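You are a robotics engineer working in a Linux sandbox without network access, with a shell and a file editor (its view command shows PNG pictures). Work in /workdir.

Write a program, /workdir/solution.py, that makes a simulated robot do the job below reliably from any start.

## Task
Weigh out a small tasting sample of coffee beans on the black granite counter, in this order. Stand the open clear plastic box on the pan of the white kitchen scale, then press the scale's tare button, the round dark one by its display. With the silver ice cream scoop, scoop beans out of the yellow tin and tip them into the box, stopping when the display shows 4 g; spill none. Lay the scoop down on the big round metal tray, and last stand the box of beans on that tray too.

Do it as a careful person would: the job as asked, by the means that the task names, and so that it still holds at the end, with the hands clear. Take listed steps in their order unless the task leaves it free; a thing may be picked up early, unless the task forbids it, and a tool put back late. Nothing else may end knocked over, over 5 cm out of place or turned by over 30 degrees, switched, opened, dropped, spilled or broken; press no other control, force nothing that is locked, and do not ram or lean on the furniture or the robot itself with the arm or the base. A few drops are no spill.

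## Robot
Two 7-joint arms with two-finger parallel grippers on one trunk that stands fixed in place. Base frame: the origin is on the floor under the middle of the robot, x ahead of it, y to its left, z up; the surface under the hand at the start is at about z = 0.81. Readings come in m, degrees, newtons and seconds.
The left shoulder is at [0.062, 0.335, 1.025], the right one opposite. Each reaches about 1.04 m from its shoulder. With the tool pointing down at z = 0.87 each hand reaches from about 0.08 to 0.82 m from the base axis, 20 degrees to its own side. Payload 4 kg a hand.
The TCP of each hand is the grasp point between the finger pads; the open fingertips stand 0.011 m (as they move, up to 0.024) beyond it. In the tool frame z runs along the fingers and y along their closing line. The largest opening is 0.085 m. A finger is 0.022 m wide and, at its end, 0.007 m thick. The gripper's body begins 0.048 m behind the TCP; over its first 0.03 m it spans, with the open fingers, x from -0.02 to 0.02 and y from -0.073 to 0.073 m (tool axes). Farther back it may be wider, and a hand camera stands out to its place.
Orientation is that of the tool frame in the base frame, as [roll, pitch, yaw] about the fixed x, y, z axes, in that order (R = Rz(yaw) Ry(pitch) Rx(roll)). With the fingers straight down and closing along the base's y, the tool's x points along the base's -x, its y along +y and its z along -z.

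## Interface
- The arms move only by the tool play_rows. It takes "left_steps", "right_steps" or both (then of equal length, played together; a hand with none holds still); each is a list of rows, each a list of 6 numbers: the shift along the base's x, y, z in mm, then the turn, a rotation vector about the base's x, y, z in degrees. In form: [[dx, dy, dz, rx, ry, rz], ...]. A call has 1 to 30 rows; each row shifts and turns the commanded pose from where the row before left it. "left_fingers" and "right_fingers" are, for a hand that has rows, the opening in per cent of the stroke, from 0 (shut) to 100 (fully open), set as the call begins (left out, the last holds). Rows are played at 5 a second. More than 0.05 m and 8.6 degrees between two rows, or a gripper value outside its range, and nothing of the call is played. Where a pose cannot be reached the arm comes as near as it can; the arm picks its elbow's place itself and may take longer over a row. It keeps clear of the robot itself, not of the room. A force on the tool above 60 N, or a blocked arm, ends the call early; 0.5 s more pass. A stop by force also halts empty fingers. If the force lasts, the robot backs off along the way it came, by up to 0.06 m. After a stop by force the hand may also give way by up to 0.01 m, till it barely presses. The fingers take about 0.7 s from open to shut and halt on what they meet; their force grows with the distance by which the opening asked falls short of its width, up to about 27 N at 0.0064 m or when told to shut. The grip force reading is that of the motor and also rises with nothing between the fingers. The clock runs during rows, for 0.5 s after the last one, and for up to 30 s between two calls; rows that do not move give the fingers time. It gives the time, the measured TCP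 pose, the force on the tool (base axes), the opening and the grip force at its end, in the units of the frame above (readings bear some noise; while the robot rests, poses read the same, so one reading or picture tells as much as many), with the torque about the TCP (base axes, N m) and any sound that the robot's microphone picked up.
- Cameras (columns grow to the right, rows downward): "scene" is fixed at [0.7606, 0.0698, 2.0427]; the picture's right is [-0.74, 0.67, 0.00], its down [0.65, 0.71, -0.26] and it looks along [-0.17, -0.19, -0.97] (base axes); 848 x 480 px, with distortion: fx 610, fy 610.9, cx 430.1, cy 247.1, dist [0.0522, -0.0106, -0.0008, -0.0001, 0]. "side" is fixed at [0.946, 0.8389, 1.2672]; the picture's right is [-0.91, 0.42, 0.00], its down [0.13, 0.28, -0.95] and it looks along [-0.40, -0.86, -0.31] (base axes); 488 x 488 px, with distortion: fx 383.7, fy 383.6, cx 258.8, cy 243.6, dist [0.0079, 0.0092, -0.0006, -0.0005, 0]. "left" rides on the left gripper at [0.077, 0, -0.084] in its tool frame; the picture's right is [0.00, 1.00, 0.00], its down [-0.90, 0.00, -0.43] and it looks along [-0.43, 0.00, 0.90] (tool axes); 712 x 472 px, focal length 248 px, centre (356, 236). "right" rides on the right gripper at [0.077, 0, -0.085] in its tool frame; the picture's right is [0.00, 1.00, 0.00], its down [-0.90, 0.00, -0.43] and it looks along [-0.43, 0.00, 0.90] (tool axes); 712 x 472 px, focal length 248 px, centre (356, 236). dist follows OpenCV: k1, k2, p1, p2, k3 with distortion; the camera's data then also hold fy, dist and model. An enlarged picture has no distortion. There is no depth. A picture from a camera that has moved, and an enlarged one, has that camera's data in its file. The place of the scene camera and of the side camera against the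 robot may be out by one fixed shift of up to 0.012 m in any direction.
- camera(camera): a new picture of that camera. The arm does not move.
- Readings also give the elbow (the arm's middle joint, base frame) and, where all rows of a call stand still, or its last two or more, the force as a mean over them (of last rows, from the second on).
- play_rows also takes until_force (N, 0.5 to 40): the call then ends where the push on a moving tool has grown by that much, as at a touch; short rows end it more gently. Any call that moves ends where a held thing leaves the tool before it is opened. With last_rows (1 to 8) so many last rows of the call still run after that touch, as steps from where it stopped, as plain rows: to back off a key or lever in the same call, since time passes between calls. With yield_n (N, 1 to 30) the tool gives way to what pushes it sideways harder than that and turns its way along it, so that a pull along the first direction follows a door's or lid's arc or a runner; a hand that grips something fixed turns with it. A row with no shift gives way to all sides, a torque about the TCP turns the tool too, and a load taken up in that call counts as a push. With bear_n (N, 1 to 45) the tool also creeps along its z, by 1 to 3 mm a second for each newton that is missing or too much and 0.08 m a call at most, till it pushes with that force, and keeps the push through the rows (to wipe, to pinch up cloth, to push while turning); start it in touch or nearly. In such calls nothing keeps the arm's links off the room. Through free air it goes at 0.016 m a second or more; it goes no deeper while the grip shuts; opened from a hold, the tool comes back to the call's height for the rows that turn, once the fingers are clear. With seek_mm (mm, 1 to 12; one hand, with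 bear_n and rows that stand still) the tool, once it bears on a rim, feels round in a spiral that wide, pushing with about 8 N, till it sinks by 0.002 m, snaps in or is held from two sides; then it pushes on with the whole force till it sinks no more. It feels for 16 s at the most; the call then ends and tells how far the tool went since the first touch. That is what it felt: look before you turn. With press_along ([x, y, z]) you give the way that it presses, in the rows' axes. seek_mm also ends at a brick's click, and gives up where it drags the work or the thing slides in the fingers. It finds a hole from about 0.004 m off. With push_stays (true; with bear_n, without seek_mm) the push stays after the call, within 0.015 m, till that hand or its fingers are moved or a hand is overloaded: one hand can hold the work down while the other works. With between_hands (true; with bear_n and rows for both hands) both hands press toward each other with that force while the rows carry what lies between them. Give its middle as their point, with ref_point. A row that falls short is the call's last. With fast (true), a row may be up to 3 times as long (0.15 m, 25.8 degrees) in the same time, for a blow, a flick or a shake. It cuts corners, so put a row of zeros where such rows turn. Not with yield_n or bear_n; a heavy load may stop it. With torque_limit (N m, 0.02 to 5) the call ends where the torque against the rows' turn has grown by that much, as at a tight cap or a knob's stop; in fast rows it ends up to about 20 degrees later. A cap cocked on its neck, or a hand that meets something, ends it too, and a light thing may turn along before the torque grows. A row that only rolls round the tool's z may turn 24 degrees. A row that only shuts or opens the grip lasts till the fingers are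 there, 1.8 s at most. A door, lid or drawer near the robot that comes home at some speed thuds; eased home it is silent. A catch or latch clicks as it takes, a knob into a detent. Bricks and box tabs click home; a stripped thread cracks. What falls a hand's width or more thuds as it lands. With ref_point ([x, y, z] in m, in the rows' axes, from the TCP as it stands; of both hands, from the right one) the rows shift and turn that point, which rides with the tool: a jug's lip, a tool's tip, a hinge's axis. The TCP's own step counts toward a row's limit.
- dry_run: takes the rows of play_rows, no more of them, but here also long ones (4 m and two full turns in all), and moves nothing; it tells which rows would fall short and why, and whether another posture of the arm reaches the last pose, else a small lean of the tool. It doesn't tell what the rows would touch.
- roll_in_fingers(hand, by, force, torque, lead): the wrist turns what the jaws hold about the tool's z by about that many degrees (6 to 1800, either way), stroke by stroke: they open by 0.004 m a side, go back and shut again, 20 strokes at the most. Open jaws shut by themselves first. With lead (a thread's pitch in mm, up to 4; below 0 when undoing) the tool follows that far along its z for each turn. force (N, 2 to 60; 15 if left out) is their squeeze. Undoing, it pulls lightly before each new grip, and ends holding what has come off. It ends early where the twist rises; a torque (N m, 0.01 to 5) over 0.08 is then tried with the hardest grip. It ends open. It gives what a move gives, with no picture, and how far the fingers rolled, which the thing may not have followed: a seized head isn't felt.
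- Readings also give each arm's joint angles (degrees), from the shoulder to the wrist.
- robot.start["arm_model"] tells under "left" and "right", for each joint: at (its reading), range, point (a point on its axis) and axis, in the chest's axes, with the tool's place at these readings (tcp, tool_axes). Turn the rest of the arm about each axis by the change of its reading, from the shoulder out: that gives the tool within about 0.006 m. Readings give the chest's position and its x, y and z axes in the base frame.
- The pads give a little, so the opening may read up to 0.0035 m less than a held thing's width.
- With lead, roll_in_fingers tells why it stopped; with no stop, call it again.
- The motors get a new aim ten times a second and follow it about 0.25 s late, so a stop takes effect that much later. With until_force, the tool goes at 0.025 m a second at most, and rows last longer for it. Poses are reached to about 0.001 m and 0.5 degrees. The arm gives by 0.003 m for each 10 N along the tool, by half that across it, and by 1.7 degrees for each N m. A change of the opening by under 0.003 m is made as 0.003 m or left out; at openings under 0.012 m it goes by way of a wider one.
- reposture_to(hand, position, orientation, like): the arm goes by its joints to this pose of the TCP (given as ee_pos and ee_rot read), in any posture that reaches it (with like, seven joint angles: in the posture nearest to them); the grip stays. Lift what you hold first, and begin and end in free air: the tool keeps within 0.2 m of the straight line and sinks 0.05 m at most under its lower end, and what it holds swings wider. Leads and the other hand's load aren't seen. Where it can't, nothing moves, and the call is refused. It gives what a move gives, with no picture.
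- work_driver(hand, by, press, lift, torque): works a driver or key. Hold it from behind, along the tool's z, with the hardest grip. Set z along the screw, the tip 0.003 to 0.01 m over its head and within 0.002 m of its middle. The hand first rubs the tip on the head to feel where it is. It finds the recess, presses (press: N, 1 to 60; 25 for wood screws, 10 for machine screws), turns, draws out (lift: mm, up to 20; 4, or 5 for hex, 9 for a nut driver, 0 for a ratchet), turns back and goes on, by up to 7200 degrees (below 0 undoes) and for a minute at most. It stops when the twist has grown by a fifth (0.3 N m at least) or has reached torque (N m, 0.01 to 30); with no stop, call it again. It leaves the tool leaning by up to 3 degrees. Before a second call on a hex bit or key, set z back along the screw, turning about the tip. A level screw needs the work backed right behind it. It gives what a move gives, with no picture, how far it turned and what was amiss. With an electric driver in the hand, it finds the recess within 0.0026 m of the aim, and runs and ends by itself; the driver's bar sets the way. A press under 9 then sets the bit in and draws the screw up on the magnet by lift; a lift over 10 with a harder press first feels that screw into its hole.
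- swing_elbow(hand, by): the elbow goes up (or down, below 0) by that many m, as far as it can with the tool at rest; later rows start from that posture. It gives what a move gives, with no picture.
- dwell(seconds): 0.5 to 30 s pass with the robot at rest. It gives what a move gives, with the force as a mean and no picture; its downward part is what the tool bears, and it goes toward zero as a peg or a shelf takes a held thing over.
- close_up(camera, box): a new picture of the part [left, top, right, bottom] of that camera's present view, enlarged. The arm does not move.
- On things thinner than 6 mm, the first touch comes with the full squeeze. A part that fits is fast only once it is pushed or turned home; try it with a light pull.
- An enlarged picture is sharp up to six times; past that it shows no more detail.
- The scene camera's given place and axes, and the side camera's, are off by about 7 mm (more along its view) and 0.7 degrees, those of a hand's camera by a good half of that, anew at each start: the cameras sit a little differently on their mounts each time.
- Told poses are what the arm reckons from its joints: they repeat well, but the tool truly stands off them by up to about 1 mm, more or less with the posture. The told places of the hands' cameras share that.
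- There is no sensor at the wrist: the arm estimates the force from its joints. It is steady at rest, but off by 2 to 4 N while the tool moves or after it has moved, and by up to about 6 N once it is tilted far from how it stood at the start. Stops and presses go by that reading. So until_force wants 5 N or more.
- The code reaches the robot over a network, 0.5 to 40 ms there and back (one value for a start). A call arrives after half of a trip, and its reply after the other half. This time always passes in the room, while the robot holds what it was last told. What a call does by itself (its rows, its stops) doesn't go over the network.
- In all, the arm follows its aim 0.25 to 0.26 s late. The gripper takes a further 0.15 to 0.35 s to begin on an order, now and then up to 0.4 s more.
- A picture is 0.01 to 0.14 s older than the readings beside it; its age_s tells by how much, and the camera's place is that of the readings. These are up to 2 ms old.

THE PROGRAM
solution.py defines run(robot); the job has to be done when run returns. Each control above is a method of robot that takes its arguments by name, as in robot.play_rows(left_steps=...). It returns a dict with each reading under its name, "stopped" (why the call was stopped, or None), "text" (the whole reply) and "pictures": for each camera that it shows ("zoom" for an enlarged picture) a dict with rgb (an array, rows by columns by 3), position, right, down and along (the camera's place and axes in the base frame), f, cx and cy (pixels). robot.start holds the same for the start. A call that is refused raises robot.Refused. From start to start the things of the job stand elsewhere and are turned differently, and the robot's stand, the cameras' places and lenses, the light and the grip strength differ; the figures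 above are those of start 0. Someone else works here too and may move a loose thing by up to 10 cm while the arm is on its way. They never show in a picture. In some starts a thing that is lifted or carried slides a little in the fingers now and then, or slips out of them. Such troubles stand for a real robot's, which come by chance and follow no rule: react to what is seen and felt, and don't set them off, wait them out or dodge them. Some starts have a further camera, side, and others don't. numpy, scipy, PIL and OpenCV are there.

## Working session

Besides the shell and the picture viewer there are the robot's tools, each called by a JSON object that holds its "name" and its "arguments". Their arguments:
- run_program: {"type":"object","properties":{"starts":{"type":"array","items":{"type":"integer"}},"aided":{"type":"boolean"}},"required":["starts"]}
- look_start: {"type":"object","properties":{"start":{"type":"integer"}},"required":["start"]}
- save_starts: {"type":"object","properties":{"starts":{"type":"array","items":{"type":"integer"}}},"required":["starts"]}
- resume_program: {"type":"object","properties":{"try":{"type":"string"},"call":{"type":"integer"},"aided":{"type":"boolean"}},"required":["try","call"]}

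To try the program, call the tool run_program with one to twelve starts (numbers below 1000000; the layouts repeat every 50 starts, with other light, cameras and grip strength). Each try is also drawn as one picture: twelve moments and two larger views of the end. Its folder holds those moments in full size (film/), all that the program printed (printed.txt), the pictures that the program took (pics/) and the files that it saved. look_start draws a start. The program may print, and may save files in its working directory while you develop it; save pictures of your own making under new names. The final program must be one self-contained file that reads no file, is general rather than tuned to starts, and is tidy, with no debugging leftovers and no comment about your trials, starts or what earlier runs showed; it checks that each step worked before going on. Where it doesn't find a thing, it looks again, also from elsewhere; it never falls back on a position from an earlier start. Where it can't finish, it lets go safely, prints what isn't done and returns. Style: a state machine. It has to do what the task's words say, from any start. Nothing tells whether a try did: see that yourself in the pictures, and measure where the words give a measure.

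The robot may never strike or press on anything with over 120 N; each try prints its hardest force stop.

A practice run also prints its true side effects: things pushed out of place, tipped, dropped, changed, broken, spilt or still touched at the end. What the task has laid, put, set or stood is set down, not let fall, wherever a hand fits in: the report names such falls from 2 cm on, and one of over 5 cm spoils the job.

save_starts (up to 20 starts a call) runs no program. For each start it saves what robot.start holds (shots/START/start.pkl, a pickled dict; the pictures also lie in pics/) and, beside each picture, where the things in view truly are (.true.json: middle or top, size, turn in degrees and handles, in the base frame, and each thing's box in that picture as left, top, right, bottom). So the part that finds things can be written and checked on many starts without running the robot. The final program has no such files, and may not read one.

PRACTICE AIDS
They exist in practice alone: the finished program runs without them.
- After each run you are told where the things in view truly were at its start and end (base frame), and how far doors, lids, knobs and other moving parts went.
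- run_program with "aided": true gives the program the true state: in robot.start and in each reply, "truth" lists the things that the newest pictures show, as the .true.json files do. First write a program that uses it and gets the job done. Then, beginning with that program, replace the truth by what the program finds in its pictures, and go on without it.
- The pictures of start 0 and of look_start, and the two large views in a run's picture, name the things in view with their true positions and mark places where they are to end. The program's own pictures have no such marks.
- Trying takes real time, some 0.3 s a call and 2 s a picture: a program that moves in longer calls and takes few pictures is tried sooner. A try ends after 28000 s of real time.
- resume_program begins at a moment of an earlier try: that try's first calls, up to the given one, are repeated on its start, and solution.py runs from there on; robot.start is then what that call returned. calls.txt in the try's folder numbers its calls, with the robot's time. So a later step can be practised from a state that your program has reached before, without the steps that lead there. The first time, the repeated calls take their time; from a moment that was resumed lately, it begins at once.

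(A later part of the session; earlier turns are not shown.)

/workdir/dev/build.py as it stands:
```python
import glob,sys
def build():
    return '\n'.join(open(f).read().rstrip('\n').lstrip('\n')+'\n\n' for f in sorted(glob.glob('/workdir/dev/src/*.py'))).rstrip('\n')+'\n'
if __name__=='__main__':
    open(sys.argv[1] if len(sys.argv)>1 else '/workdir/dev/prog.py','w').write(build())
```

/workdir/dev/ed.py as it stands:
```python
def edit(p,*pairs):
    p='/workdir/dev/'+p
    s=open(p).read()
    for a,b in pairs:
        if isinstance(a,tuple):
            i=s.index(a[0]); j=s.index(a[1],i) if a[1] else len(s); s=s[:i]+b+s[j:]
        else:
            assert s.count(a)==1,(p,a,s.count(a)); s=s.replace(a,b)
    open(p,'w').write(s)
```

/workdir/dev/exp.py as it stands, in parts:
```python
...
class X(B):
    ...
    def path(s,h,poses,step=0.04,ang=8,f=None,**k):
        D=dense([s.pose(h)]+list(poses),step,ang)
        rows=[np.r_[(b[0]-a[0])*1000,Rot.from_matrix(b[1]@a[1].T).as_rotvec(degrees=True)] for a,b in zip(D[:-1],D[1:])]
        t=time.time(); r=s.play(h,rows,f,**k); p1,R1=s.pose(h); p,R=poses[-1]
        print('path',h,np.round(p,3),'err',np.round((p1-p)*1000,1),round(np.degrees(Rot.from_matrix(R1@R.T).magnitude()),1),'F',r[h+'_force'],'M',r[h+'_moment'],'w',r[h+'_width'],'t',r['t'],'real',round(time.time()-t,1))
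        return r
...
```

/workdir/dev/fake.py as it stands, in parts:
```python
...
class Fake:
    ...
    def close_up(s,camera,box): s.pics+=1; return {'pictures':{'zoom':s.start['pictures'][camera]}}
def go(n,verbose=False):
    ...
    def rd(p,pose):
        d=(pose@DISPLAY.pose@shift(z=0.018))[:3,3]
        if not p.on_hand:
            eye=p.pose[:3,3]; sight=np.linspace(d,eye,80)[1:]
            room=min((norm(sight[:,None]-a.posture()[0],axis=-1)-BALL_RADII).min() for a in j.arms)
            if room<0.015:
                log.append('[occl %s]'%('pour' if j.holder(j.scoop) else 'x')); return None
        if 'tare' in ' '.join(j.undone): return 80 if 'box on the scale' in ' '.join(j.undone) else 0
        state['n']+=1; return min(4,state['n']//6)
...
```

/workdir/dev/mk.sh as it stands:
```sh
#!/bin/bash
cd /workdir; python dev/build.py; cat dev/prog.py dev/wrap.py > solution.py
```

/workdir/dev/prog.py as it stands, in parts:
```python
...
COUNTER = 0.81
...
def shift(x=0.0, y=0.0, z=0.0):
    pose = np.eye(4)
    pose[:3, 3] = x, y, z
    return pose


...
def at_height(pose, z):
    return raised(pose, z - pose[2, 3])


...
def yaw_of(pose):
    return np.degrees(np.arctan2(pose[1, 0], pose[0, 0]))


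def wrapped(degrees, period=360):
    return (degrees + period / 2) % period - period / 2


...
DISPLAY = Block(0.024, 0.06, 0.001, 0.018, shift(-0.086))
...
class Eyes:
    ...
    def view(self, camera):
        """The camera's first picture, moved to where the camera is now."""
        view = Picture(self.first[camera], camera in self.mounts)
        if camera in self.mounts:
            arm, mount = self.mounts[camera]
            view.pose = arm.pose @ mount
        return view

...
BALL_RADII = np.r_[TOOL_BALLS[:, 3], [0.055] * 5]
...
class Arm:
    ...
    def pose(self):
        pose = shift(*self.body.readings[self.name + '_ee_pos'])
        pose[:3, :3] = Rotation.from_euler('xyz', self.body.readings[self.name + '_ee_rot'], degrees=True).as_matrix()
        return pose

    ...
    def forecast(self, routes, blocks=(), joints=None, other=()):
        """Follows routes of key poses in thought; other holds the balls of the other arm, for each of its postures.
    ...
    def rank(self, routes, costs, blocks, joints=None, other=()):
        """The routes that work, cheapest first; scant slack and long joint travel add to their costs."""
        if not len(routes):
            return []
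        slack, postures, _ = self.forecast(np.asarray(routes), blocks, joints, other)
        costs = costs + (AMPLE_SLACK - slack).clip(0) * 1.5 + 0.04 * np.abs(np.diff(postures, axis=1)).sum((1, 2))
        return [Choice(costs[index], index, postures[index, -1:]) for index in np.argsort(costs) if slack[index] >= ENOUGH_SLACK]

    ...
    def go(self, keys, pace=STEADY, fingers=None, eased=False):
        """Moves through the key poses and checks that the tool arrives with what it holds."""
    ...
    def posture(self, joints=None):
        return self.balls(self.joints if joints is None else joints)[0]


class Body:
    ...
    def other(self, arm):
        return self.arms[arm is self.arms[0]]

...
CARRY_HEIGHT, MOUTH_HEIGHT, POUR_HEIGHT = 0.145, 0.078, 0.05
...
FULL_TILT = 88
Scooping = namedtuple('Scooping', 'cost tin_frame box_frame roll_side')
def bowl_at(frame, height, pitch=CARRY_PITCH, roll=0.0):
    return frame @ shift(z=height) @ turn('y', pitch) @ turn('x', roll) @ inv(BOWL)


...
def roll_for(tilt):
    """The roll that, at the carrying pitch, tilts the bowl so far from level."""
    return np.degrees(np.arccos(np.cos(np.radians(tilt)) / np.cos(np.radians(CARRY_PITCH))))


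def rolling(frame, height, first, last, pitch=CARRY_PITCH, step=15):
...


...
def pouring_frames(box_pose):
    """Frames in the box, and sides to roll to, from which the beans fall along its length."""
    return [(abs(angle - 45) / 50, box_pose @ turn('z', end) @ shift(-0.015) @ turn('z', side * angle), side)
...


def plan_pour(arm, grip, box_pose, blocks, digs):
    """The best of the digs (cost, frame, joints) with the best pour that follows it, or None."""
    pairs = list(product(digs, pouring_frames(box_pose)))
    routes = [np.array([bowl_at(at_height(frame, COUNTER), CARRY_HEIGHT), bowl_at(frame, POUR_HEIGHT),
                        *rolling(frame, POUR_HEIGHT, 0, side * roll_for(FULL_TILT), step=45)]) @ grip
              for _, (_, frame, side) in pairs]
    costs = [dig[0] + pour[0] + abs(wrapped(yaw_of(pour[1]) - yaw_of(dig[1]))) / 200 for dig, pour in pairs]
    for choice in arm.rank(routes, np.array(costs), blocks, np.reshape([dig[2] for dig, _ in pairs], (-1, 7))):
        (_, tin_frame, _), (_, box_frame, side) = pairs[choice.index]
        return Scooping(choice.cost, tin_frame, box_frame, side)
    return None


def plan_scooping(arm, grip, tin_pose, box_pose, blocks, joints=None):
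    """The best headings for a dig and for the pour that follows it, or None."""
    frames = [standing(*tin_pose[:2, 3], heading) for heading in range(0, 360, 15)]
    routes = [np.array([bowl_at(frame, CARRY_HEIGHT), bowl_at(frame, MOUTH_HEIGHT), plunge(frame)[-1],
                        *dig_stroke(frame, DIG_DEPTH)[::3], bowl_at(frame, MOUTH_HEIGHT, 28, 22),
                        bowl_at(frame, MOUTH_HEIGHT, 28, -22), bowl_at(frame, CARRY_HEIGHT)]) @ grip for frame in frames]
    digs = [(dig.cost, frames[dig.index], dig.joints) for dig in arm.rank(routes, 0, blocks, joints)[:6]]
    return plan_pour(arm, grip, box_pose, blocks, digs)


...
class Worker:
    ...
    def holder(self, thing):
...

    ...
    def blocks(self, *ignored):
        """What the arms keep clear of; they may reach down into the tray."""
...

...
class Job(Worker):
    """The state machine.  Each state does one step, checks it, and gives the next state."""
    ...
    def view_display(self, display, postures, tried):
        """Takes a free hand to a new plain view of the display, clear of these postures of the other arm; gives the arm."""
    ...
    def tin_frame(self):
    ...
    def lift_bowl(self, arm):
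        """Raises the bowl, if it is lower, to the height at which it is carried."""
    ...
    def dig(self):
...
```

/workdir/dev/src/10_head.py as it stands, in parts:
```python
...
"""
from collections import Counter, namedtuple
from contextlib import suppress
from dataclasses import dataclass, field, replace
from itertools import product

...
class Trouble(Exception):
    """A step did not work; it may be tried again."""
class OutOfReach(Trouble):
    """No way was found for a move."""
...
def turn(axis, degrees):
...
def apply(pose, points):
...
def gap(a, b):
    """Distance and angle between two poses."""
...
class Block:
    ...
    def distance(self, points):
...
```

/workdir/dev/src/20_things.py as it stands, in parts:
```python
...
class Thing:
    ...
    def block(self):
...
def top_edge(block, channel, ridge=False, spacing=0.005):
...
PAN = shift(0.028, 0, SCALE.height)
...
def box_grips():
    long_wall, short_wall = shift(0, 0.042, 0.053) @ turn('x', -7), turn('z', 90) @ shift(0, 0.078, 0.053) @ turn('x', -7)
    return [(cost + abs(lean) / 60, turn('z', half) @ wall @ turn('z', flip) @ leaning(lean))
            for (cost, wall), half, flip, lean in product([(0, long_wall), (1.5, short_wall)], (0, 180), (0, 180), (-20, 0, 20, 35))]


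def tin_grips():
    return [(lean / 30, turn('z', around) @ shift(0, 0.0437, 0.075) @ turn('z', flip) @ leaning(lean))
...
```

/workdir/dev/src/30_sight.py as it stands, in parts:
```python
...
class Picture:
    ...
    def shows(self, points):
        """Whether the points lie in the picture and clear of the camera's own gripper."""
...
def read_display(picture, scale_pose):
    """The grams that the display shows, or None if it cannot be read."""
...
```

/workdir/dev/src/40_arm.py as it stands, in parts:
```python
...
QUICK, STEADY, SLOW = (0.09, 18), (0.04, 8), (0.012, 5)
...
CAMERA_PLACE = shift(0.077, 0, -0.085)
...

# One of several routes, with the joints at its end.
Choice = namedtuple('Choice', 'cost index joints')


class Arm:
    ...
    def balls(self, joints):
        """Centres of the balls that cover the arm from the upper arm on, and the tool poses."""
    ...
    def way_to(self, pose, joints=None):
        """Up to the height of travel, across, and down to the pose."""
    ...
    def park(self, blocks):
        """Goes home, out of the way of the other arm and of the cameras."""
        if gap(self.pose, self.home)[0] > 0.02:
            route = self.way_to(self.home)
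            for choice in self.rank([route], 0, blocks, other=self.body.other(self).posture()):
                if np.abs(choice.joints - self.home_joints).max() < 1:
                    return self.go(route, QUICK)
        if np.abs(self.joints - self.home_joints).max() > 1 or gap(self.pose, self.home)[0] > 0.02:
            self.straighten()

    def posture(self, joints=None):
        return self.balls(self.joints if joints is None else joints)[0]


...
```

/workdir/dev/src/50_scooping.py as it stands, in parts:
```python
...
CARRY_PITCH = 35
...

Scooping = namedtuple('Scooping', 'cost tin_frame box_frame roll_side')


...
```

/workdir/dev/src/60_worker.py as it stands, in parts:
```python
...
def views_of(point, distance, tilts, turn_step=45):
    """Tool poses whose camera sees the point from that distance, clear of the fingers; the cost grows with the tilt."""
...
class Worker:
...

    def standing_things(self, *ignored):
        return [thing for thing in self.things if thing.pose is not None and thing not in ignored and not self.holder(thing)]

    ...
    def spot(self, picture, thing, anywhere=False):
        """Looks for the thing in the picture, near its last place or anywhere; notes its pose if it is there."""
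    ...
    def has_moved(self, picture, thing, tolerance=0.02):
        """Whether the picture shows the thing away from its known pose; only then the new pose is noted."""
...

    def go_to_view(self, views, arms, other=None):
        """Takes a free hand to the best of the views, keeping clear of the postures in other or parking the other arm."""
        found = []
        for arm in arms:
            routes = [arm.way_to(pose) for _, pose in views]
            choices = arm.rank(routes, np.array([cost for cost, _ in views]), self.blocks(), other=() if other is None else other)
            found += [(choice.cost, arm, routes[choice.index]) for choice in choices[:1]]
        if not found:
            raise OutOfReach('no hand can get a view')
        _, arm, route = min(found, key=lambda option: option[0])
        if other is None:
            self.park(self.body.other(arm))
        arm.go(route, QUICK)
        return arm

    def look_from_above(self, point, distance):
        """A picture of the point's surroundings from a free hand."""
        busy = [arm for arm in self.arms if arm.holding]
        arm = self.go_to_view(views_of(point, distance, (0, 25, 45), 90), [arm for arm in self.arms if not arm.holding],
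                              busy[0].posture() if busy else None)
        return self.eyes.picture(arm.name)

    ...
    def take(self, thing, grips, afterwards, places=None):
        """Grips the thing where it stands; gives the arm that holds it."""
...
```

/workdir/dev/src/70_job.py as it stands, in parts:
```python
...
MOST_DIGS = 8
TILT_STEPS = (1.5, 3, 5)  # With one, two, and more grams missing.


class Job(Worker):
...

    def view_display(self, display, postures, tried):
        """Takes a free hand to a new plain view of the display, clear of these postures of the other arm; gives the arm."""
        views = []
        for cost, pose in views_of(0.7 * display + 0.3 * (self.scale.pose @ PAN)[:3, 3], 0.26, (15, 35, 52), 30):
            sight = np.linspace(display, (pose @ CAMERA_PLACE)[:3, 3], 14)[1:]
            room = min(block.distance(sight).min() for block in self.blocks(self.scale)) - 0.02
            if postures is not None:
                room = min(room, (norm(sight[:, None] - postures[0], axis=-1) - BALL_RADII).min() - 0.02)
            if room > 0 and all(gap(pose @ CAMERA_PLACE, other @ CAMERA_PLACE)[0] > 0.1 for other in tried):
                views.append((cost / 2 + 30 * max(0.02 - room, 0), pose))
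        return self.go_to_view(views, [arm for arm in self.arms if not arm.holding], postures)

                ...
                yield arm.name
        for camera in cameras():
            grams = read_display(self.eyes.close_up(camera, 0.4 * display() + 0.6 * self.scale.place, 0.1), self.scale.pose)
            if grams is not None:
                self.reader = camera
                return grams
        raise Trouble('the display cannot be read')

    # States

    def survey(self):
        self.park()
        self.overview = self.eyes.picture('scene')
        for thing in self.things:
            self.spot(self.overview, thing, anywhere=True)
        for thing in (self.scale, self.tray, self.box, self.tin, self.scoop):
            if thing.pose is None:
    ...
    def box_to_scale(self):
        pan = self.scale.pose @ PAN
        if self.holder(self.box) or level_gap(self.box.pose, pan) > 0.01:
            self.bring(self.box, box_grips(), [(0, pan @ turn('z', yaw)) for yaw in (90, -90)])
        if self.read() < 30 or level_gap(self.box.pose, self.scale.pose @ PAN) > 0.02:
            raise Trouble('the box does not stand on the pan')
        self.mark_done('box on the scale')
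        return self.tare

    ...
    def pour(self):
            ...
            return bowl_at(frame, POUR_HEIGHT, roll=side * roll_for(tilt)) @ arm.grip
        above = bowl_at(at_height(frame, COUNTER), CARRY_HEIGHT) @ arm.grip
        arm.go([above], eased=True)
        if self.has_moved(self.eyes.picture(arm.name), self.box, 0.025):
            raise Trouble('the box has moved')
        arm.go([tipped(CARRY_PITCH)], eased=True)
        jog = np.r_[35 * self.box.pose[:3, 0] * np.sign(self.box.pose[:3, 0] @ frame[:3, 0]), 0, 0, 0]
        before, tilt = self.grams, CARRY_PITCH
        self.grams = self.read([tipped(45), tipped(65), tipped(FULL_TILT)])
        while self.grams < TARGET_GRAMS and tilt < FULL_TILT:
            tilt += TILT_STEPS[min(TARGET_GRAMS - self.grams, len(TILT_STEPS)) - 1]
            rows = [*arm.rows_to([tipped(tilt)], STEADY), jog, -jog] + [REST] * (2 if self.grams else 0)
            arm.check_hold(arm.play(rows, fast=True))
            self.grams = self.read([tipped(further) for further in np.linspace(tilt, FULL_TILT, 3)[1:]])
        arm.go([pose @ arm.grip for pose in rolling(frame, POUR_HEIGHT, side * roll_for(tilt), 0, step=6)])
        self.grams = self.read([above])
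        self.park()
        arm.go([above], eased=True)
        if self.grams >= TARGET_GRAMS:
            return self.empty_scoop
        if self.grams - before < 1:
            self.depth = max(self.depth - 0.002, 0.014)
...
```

```bash
cd /workdir/dev; python - <<'E'
from ed import edit
edit('src/20_things.py',("(-20, 0, 20, 35))]\n\n\ndef tin_grips","(-20, 0, 20, 35, 48))]\n\n\ndef tin_grips"))
edit('src/70_job.py',("[(0, pan @ turn('z', yaw)) for yaw in (90, -90)])","[(abs(abs(yaw) - 90) / 20, pan @ turn('z', yaw)) for yaw in range(-180, 180, 30)])"))
E
python build.py; cd ..; OMP_NUM_THREADS=1 python dev/fake.py 19; ls shots/19/pics
```

```text
19 t 241 cpu 8 pics 64 rep 1 head 60 50 -1 l:box(0.74 -0.10) [occl x] r:tin(0.61 -0.24) r:scoop(0.49 0.47) r:tin(0.72 -0.28) l:box(0.58 0.46) !Done.
000_left.json
000_left.png
000_left.true.json
000_right.json
000_right.png
000_right.true.json
000_scene.json
000_scene.png
000_scene.true.json
000_side.json
000_side.png
000_side.true.json
```

View /workdir/shots/19/pics/000_scene.png

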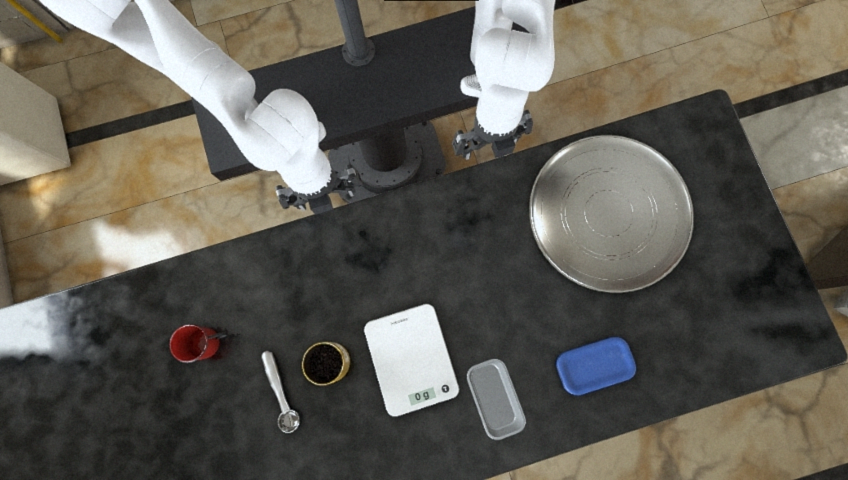

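```bash
cd /workdir/dev; python - <<'E'
from ed import edit
edit('src/50_scooping.py',
(("def plan_pour(","def plan_scooping("),'''def plan_pours(arm, grip, box_pose, blocks, digs):
    """The pairs of one of the digs (cost, frame, joints) and a pour after it that work, cheapest first."""
    pairs = list(product(digs, pouring_frames(box_pose)))
    routes = [np.array([bowl_at(at_height(frame, COUNTER), CARRY_HEIGHT), bowl_at(frame, POUR_HEIGHT),
                        *rolling(frame, POUR_HEIGHT, 0, side * roll_for(FULL_TILT), step=45)]) @ grip
              for _, (_, frame, side) in pairs]
    costs = [dig[0] + pour[0] + abs(wrapped(yaw_of(pour[1]) - yaw_of(dig[1]))) / 200 for dig, pour in pairs]
    choices = arm.rank(routes, np.array(costs), blocks, np.reshape([dig[2] for dig, _ in pairs], (-1, 7)))
    return [Scooping(choice.cost, pairs[choice.index][0][1], *pairs[choice.index][1][1:]) for choice in choices]


'''),
("    return plan_pour(arm, grip, box_pose, blocks, digs)","    return next(iter(plan_pours(arm, grip, box_pose, blocks, digs)), None)"))
E
cat > /tmp/dbg16.py <<'E'
import sys; sys.path.insert(0,'/workdir/dev')
import fake, prog as S
from prog import *
def pour(self):
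    arm=self.holder(self.scoop); self.lift_bowl(arm)
    d=(self.scale.pose@DISPLAY.pose@shift(z=0.018))[:3,3]; eye=self.eyes.view('scene').pose[:3,3]; sight=np.linspace(d,eye,80)[1:]
    out=[]
    for c,_,frame,side in plan_pours(arm,arm.grip,self.box.pose,self.blocks(),[(0,self.tin_frame(),arm.joints)]):
        keys=[bowl_at(at_height(frame,COUNTER),CARRY_HEIGHT)@arm.grip]+[bowl_at(frame,POUR_HEIGHT,roll=side*roll_for(t))@arm.grip for t in (35,45,65,88)]
        P=arm.posture(arm.forecast(np.array([keys]))[1][0,2:])
        room=(norm(sight[:,None,None]-P,axis=-1)-BALL_RADII).min((0,2))
        class Stop(Exception): pass
        o=self.body.other(arm); g=o.go; o.go=lambda *a,**k:None
        try: self.view_display(d,P,[]); v='V'
        except OutOfReach: v='-'
        o.go=g
        out.append('%.1f h%.0f s%d %s %s'%(c,yaw_of(frame),side,np.round(room*100).astype(int).tolist(),v))
    print('   ',' | '.join(out[:6]))
    return None
S.Job.pour=pour
for n in map(int,sys.argv[1:]): fake.go(n)
E
python build.py; cd ..; (OMP_NUM_THREADS=1 python /tmp/dbg16.py 16 0 1 2 3 4 5 6 > /tmp/a.txt & OMP_NUM_THREADS=1 python /tmp/dbg16.py 7 8 9 13 20 22 28 29 > /tmp/b.txt; wait); cut -c1-260 /tmp/a.txt /tmp/b.txt | sed 's/!Not done.*//'
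```

```text
    0.6 h-50 s1 [-1, 1, 3, 3] - | 0.6 h-35 s1 [-2, 3, 2, 3] V | 1.0 h-65 s1 [0, 1, 5, 4] - | 1.0 h20 s-1 [5, 2, 4, 5] V | 1.6 h-20 s1 [-1, 2, 1, 1] V | 1.7 h35 s-1 [7, 4, 5, 7] V
16 t 103 cpu 10 pics 22 rep 2 head -15 -50 1 r:box(0.65 -0.14) [occl x] l:scoop(0.51 0.21) 
    0.6 h-35 s1 [-1, 1, 2, 2] V | 0.8 h-20 s1 [-2, 1, 1, 1] V | 1.0 h20 s-1 [4, 0, 3, 4] V | 1.1 h-65 s1 [3, 0, 4, 6] V
0 t 117 cpu 11 pics 23 rep 1 head 0 -35 1 r:box(0.65 -0.10) [occl x] l:tin(0.58 0.11) l:scoop(0.54 0.25) 
    0.7 h-65 s1 [4, 6, 9, 9] V | 1.0 h-20 s1 [3, 4, 5, 4] V | 1.4 h35 s-1 [4, 5, 7, 6] V | 1.5 h-35 s1 [4, 5, 6, 6] V | 1.8 h-50 s1 [4, 6, 8, 7] V | 1.9 h20 s-1 [4, 5, 5, 5] V
1 t 123 cpu 10 pics 23 rep 1 head -60 -65 1 r:box(0.65 0.14) [occl x] l:tin(0.61 0.39) l:scoop(0.51 0.56) 
    0.7 h35 s-1 [7, 3, 3, 6] V | 1.3 h-20 s1 [-1, 1, 0, 0] V | 2.2 h20 s-1 [4, 1, 2, 5] V
2 t 80 cpu 5 pics 21 rep 0 head 60 35 -1 l:box(0.60 0.11) [occl x] 
    0.7 h-35 s1 [-2, 1, 0, 0] V | 1.0 h-65 s1 [-1, -1, 2, 3] V | 1.0 h-20 s1 [0, 0, 0, -1] V | 1.7 h20 s-1 [5, 2, 2, 5] V
3 t 108 cpu 7 pics 20 rep 0 head -60 -35 1 r:box(0.68 -0.00) l:scoop(0.65 0.25) 
    1.5 h-65 s1 [8, 6, 8, 10] V | 2.1 h-20 s1 [4, 1, 4, 5] V
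4 t 103 cpu 8 pics 24 rep 2 head -60 -65 1 r:box(0.60 0.20) [occl x] l:scoop(0.58 0.56) 
    1.1 h-20 s1 [1, -1, 3, 2] V | 1.2 h-35 s1 [2, -1, 3, 4] V | 1.5 h35 s-1 [1, -1, 3, 3] V
5 t 80 cpu 6 pics 21 rep 0 head 45 -20 1 r:box(0.60 0.11) [occl x] 
    0.8 h-50 s1 [6, 3, 5, 7] V | 0.9 h-35 s1 [4, 1, 3, 5] V | 1.3 h-20 s1 [3, -1, 3, 3] V
6 t 98 cpu 9 pics 24 rep 2 head -105 -50 1 r:box(0.60 -0.07) [occl x] l:scoop(0.68 0.21) 
    0.6 h35 s-1 [-2, -3, -1, -1] V | 0.9 h-35 s1 [7, 4, 0, 2] V | 1.0 h20 s-1 [-2, 0, 0, 1] V | 1.0 h-50 s1 [10, 6, 3, 5] V | 1.1 h-20 s1 [4, 2, -1, 1] V
7 t 121 cpu 10 pics 23 rep 1 head 45 35 -1 l:box(0.70 0.10) [occl x] l:tin(0.61 0.42) l:scoop(0.54 0.25) 
    0.7 h-35 s1 [-2, 3, 2, 2] V | 0.8 h-65 s1 [-1, 1, 4, 4] V | 1.1 h-20 s1 [0, 2, 1, 1] V | 1.5 h20 s-1 [5, 3, 4, 6] V
8 t 96 cpu 8 pics 22 rep 1 head -75 -50 1 r:box(0.60 -0.15) [occl x] l:scoop(0.51 0.21) 
    0.8 h-20 s1 [-3, -3, -1, -1] V | 1.1 h-35 s1 [-1, -1, 0, 0] V | 2.0 h35 s-1 [4, -1, -1, 2] V | 2.2 h50 s-1 [7, 2, 0, 4] V
9 t 81 cpu 7 pics 21 rep 1 head -15 -20 1 l:box(0.60 0.13) [occl x] 
    0.5 h50 s-1 [5, 1, -1, 2] V | 0.6 h35 s-1 [4, -1, -1, 1] V | 1.0 h-35 s1 [1, -3, -1, 1] V | 1.1 h-20 s1 [-2, -3, -2, -1] V | 2.4 h-65 s1 [7, 1, -1, 3] V
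13 t 80 cpu 7 pics 19 rep 0 head 45 50 -1 r:box(0.65 0.09) 
    0.6 h-35 s1 [-1, 2, 3, 3] V | 0.6 h-50 s1 [0, 1, 4, 4] V | 0.8 h-20 s1 [-2, 2, 2, 1] V
20 t 94 cpu 7 pics 20 rep 2 head 0 -35 1 r:box(0.60 -0.12) l:tin(0.65 0.11) 
    0.9 h20 s-1 [5, 4, 6, 6] V | 1.8 h65 s-1 [9, 8, 10, 12] V
22 t 113 cpu 8 pics 21 rep 1 head 45 20 -1 r:box(0.60 -0.14) r:tin(0.61 -0.31) l:scoop(0.51 0.21) 
    0.4 h-50 s1 [-2, 2, 1, 2] V | 0.6 h-35 s1 [-1, 2, 1, 1] V | 0.8 h-65 s1 [-2, 0, 3, 3] V | 1.0 h-20 s1 [1, 1, 1, 0] V
28 t 117 cpu 11 pics 21 rep 1 head -60 -50 1 r:box(0.60 -0.14) l:tin(0.54 0.04) l:scoop(0.65 0.18) 
    0.5 h-50 s1 [4, 4, 7, 7] V | 0.6 h-35 s1 [3, 4, 6, 6] V | 1.0 h-20 s1 [2, 3, 4, 4] V
29 t 93 cpu 8 pics 22 rep 0 head -60 -50 1 r:box(0.60 -0.20) [occl x] r:tin(0.54 -0.03) 
```

```bash
cd /workdir/dev; python - <<'E'
from ed import edit
edit('src/60_worker.py',
(("    def go_to_view(","    def look_from_above("),'''    def plan_view(self, views, arms, other=()):
        """The arm and its route to the best of the views, clear of the other arm's postures; None if there is none."""
        found = []
        for arm in arms:
            routes = [arm.way_to(pose) for _, pose in views]
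            choices = arm.rank(routes, np.array([cost for cost, _ in views]), self.blocks(), other=other)
            found += [(choice.cost, arm, routes[choice.index]) for choice in choices[:1]]
        return min(found, key=lambda option: option[0])[1:] if found else None

    def go_to_view(self, views, arms, other=()):
        """Takes a free hand to the best of the views, parking the other arm unless its postures are given."""
        plan = self.plan_view(views, arms, other)
        if plan is None:
            raise OutOfReach('no hand can get a view')
        arm, route = plan
        if not len(other):
            self.park(self.body.other(arm))
        arm.go(route, QUICK)
        return arm

'''),
('''        busy = [arm for arm in self.arms if arm.holding]
        arm = self.go_to_view(views_of(point, distance, (0, 25, 45), 90), [arm for arm in self.arms if not arm.holding],
                              busy[0].posture() if busy else None)
''','''        busy = [arm.posture()[0] for arm in self.arms if arm.holding]
        arm = self.go_to_view(views_of(point, distance, (0, 25, 45), 90), self.free_arms(), busy)
'''),
('''    def standing_things(''','''    def free_arms(self):
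        return [arm for arm in self.arms if not arm.holding]

    def standing_things('''))
edit('src/40_arm.py',
('''    def posture(self, joints=None):
        return self.balls(self.joints if joints is None else joints)[0]
''','''    def postures(self, ahead=()):
        """The arm's balls as it stands and at each of the tool poses ahead."""
        return self.balls(self.forecast(np.array([ahead]))[1][0] if len(ahead) else self.joints)[0]
'''),
("self.body.other(self).posture()","self.body.other(self).postures()"))
edit('src/60_worker.py',("arm.posture()[0]","arm.postures()[0]"))
edit('src/70_job.py',
(("    def view_display(","    # States"),'''    def display_place(self):
        return (self.scale.pose @ DISPLAY.pose @ shift(z=DISPLAY.height))[:3, 3]

    def display_views(self, postures, tried=()):
        """Plain views of the display, past the things and these postures of the other arm, and unlike those tried."""
        display, views = self.display_place(), []
        for cost, pose in views_of(0.7 * display + 0.3 * (self.scale.pose @ PAN)[:3, 3], 0.26, (15, 35, 52), 30):
            sight = np.linspace(display, (pose @ CAMERA_PLACE)[:3, 3], 14)[1:]
            room = min([block.distance(sight).min() for block in self.blocks(self.scale)]
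                       + [(norm(sight[:, None] - balls, axis=-1) - BALL_RADII).min() for balls in postures]) - 0.02
            if room > 0 and all(gap(pose @ CAMERA_PLACE, other @ CAMERA_PLACE)[0] > 0.1 for other in tried):
                views.append((cost / 2 + 30 * max(0.02 - room, 0), pose))
        return views

    def read(self, ahead=()):
        """The grams on the display, from a camera that sees it or else from a free hand brought to it.

        That hand keeps clear of the tool poses ahead, which the hand with the scoop is about to take.
        """
        def cameras():
            for camera in dict.fromkeys([self.reader, 'scene']):
                if self.eyes.view(camera).shows(apply(self.scale.pose, top_edge(DISPLAY, 'dark').points)).all():
                    yield camera
            scooper, tried = self.holder(self.scoop), []
            postures = scooper.postures(ahead) if scooper else ()
            for _ in range(3):
                arm = self.go_to_view(self.display_views(postures, tried), self.free_arms(), postures)
                tried.append(arm.pose)
                self.spot(self.eyes.picture(arm.name), self.scale)
                yield arm.name
        for camera in cameras():
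            picture = self.eyes.close_up(camera, 0.4 * self.display_place() + 0.6 * self.scale.place, 0.1)
            grams = read_display(picture, self.scale.pose)
            if grams is not None:
                self.reader = camera
                return grams
        raise Trouble('the display cannot be read')

'''),
(("    def pour(self):","        jog = "),'''    def choose_pour(self, arm):
        """The cheapest pour that the free hand can watch, or else the cheapest of all, or None."""
        def watched(pour):
            postures = arm.postures([pose @ arm.grip for pose in [pour.above(), *map(pour.tipped, WATCHED_TILTS)]])[2:]
            return self.plan_view(self.display_views(postures), self.free_arms(), postures)
        pours = plan_pours(arm, arm.grip, self.box.pose, self.blocks(), [(0, self.tin_frame(), arm.joints)])
        return next(chain(filter(watched, pours), pours), None)

    def pour(self):
        """Tips the bowl a little further at a time and jogs it, so that the beans trickle."""
        arm = self.holder(self.scoop)
        if arm is None:
            return self.take_scoop
        self.lift_bowl(arm)
        pour = self.choose_pour(arm)
        if pour is None:
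            return self.regrip
        _, _, frame, side = pour

        def tipped(tilt):
            return pour.tipped(tilt) @ arm.grip

        def read_at(tilt):
            return self.read([tipped(further) for further in WATCHED_TILTS if further > tilt])
        above = pour.above() @ arm.grip
        arm.go([above], eased=True)
        if self.has_moved(self.eyes.picture(arm.name), self.box, 0.025):
            raise Trouble('the box has moved')
        arm.go([tipped(CARRY_PITCH)], eased=True)
'''),
("self.grams = self.read([tipped(45), tipped(65), tipped(FULL_TILT)])","self.grams = read_at(tilt)"),
("self.grams = self.read([tipped(further) for further in np.linspace(tilt, FULL_TILT, 3)[1:]])","self.grams = read_at(tilt)"),
("TILT_STEPS = (1.5, 3, 5)  # With one, two, and more grams missing.\n","TILT_STEPS = (1.5, 3, 5)  # With one, two, and more grams missing.\nWATCHED_TILTS = (CARRY_PITCH, 45, 65, FULL_TILT)\n"))
edit('src/10_head.py',("from itertools import product","from itertools import chain, product"))
edit('src/50_scooping.py',
("Scooping = namedtuple('Scooping', 'cost tin_frame box_frame roll_side')\n",'''
class Scooping(NamedTuple):
    """A plan for a dig and the pour that follows it."""
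    cost: float
    tin_frame: np.ndarray
    box_frame: np.ndarray
    roll_side: int

    def above(self):
        return bowl_at(at_height(self.box_frame, COUNTER), CARRY_HEIGHT)

    def tipped(self, tilt):
        return bowl_at(self.box_frame, POUR_HEIGHT, roll=self.roll_side * roll_for(tilt))
'''))
edit('src/10_head.py',("from collections import Counter, namedtuple","from collections import Counter"),("from itertools import chain, product\n","from itertools import chain, product\nfrom typing import NamedTuple\n"))
edit('src/40_arm.py',("""# One of several routes, with the joints at its end.
Choice = namedtuple('Choice', 'cost index joints')
""","""
class Choice(NamedTuple):
    \"\"\"One of several routes, with the joints at its end.\"\"\"
    cost: float
    index: int
    joints: np.ndarray
"""))
E
sed -i 's/a.posture()/a.postures()/' fake.py
python build.py; cd ..; (OMP_NUM_THREADS=1 python dev/fake.py $(seq 0 2 29) > /tmp/a.txt & OMP_NUM_THREADS=1 python dev/fake.py $(seq 1 2 29) > /tmp/b.txt; wait); cat /tmp/a.txt /tmp/b.txt | sed 's/\[occl [a-z]*\]//g' | cut -c1-220
```

```text
0 t 272 cpu 13 pics 69 rep 2 head 0 -35 1 r:box(0.65 -0.10)  l:tin(0.58 0.11) l:scoop(0.54 0.25)  l:scoop(0.77 -0.42) l:tin(0.79 0.08) r:box(0.88 -0.42) !Done.
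2 t 213 cpu 6 pics 62 rep 1 head 60 35 -1 l:box(0.60 0.11)  l:scoop(0.75 -0.42) r:box(0.82 -0.37) !Done.
4 t 233 cpu 10 pics 67 rep 2 head -60 -65 1 r:box(0.60 0.20)  l:scoop(0.58 0.56)  l:scoop(0.81 -0.20) r:box(0.78 -0.29) !Done.
6 t 243 cpu 13 pics 66 rep 2 head -105 -50 1 r:box(0.60 -0.07)  l:scoop(0.68 0.21) l:scoop(0.72 -0.28) r:scoop(0.73 -0.53) r:box(0.85 -0.60) !Done.
8 t 258 cpu 11 pics 68 rep 2 head 30 -35 1 r:box(0.60 -0.15)  l:scoop(0.51 0.21)  l:scoop(0.54 -0.52) r:scoop(0.69 -0.51) r:box(0.78 -0.53) !Done.
10 t 263 cpu 9 pics 68 rep 1 head 75 50 -1 l:box(0.60 0.07)   l:scoop(0.58 0.39) l:scoop(0.77 -0.35) r:box(0.82 -0.25) !Done.
12 t 253 cpu 10 pics 68 rep 2 head -45 -50 1 r:box(0.60 -0.04)  l:tin(0.58 0.14)  l:scoop(0.70 -0.46) l:tin(0.79 0.21) r:box(0.79 -0.45) !Done.
14 t 244 cpu 10 pics 66 rep 0 head -90 -35 1 r:box(0.60 0.00)  l:scoop(0.58 0.56) l:scoop(0.54 -0.42) r:scoop(0.71 -0.52) r:box(0.81 -0.53) !Done.
16 t 243 cpu 12 pics 67 rep 2 head -45 -50 1 r:box(0.65 -0.14)  l:scoop(0.51 0.21)  r:scoop(0.76 -0.56) r:box(0.85 -0.54) !Done.
18 t 234 cpu 9 pics 65 rep 1 head -60 -65 1 l:box(0.60 0.21)  l:scoop(0.47 0.60)  l:scoop(0.80 -0.24) r:box(0.74 -0.31) !Done.
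20 t 263 cpu 11 pics 67 rep 3 head -45 -50 1 r:box(0.60 -0.12) l:tin(0.65 0.11)  l:scoop(0.58 -0.42) r:scoop(0.73 -0.59) l:tin(0.73 0.05) r:box(0.86 -0.55) !Done.
22 t 260 cpu 10 pics 63 rep 2 head 15 20 -1 r:box(0.60 -0.14) r:tin(0.61 -0.31) l:scoop(0.51 0.21) r:scoop(0.75 -0.47) r:tin(0.76 -0.06) r:box(0.75 -0.56) !Done.
24 t 232 cpu 9 pics 66 rep 2 head 45 50 -1 r:box(0.60 0.15)   l:scoop(0.75 -0.38) r:box(0.89 -0.36) !Done.
26 t 257 cpu 10 pics 67 rep 2 head -15 -20 1 l:box(0.60 0.18)  l:tin(0.61 0.39) l:scoop(0.51 0.63)  l:scoop(0.70 -0.26) l:tin(0.77 0.47) r:box(0.79 -0.24) !Done.
28 t 270 cpu 13 pics 67 rep 2 head -60 -50 1 r:box(0.60 -0.14) l:tin(0.54 0.04) l:scoop(0.65 0.18)  l:scoop(0.67 -0.49) l:tin(0.72 0.11) r:box(0.76 -0.47) !Done.
1 t 266 cpu 9 pics 65 rep 1 head -60 -65 1 r:box(0.65 0.14)  l:tin(0.61 0.39) l:scoop(0.51 0.56) l:scoop(0.86 -0.11) l:tin(0.81 0.20) r:box(0.81 -0.18) !Done.
3 t 251 cpu 8 pics 65 rep 0 head -60 -35 1 r:box(0.68 -0.00) l:scoop(0.65 0.25)  l:scoop(0.91 -0.28) r:box(0.84 -0.39) !Done.
5 t 226 cpu 8 pics 66 rep 1 head 45 50 -1 r:box(0.60 0.11)   l:scoop(0.89 -0.16) r:box(0.83 -0.27) !Done.
7 t 275 cpu 11 pics 67 rep 1 head -45 -50 1 l:box(0.70 0.10)  l:tin(0.61 0.42) l:scoop(0.54 0.25)  l:scoop(0.80 -0.35) l:tin(0.90 0.31) r:box(0.92 -0.29) !Done.
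9 t 221 cpu 8 pics 66 rep 1 head -45 -20 1 l:box(0.60 0.13)   l:scoop(0.80 -0.15) r:box(0.77 -0.24) !Done.
11 t 246 cpu 10 pics 68 rep 0 head -45 -50 1 r:box(0.71 -0.00)  l:tin(0.61 0.18)  l:scoop(0.81 -0.36) l:tin(0.87 0.15) r:box(0.93 -0.30) !Done.
13 t 224 cpu 8 pics 64 rep 1 head 45 50 -1 r:box(0.65 0.09)  l:scoop(0.78 -0.32) r:box(0.92 -0.29) !Done.
15 t 256 cpu 12 pics 70 rep 0 head -30 -35 1 r:box(0.56 -0.00)  l:scoop(0.54 0.42)  l:scoop(0.54 -0.45) r:scoop(0.72 -0.50) r:box(0.81 -0.51) !Done.
17 t 237 cpu 9 pics 67 rep 2 head -30 -35 1 r:box(0.60 -0.04)   l:scoop(0.54 -0.38) r:scoop(0.69 -0.46) r:box(0.78 -0.51) !Done.
19 t 241 cpu 10 pics 64 rep 1 head 60 50 -1 l:box(0.74 -0.10)  r:tin(0.61 -0.24) r:scoop(0.49 0.47) r:tin(0.72 -0.28) l:box(0.58 0.46) !Done.
21 t 261 cpu 11 pics 68 rep 2 head -30 -35 1 r:box(0.74 -0.00)  l:tin(0.61 0.21)  l:scoop(0.80 -0.39) l:tin(0.88 0.24) r:box(0.94 -0.37) !Done.
23 t 240 cpu 9 pics 65 rep 3 head -45 50 -1 l:box(0.60 0.18)  l:scoop(0.75 0.28)  l:scoop(0.79 -0.13) r:box(0.81 -0.26) !Done.
25 t 288 cpu 11 pics 71 rep 2 head -60 -50 1 r:box(0.79 -0.05)  l:scoop(0.47 0.28) l:scoop(0.47 -0.35) r:scoop(0.85 -0.43) r:box(0.94 -0.34) !Done.
27 t 219 cpu 8 pics 64 rep 1 head -75 -50 1 r:box(0.72 -0.00)   l:scoop(0.76 -0.35) r:box(0.84 -0.27) !Done.
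29 t 256 cpu 12 pics 65 rep 1 head -60 -50 1 r:box(0.60 -0.20)  r:tin(0.54 -0.03) l:scoop(0.40 -0.21) r:scoop(0.77 -0.54) r:tin(0.75 -0.03) r:box(0.80 -0.69) !Done.
```

```bash
cd /workdir; dev/mk.sh
```

```text
(no output)
```

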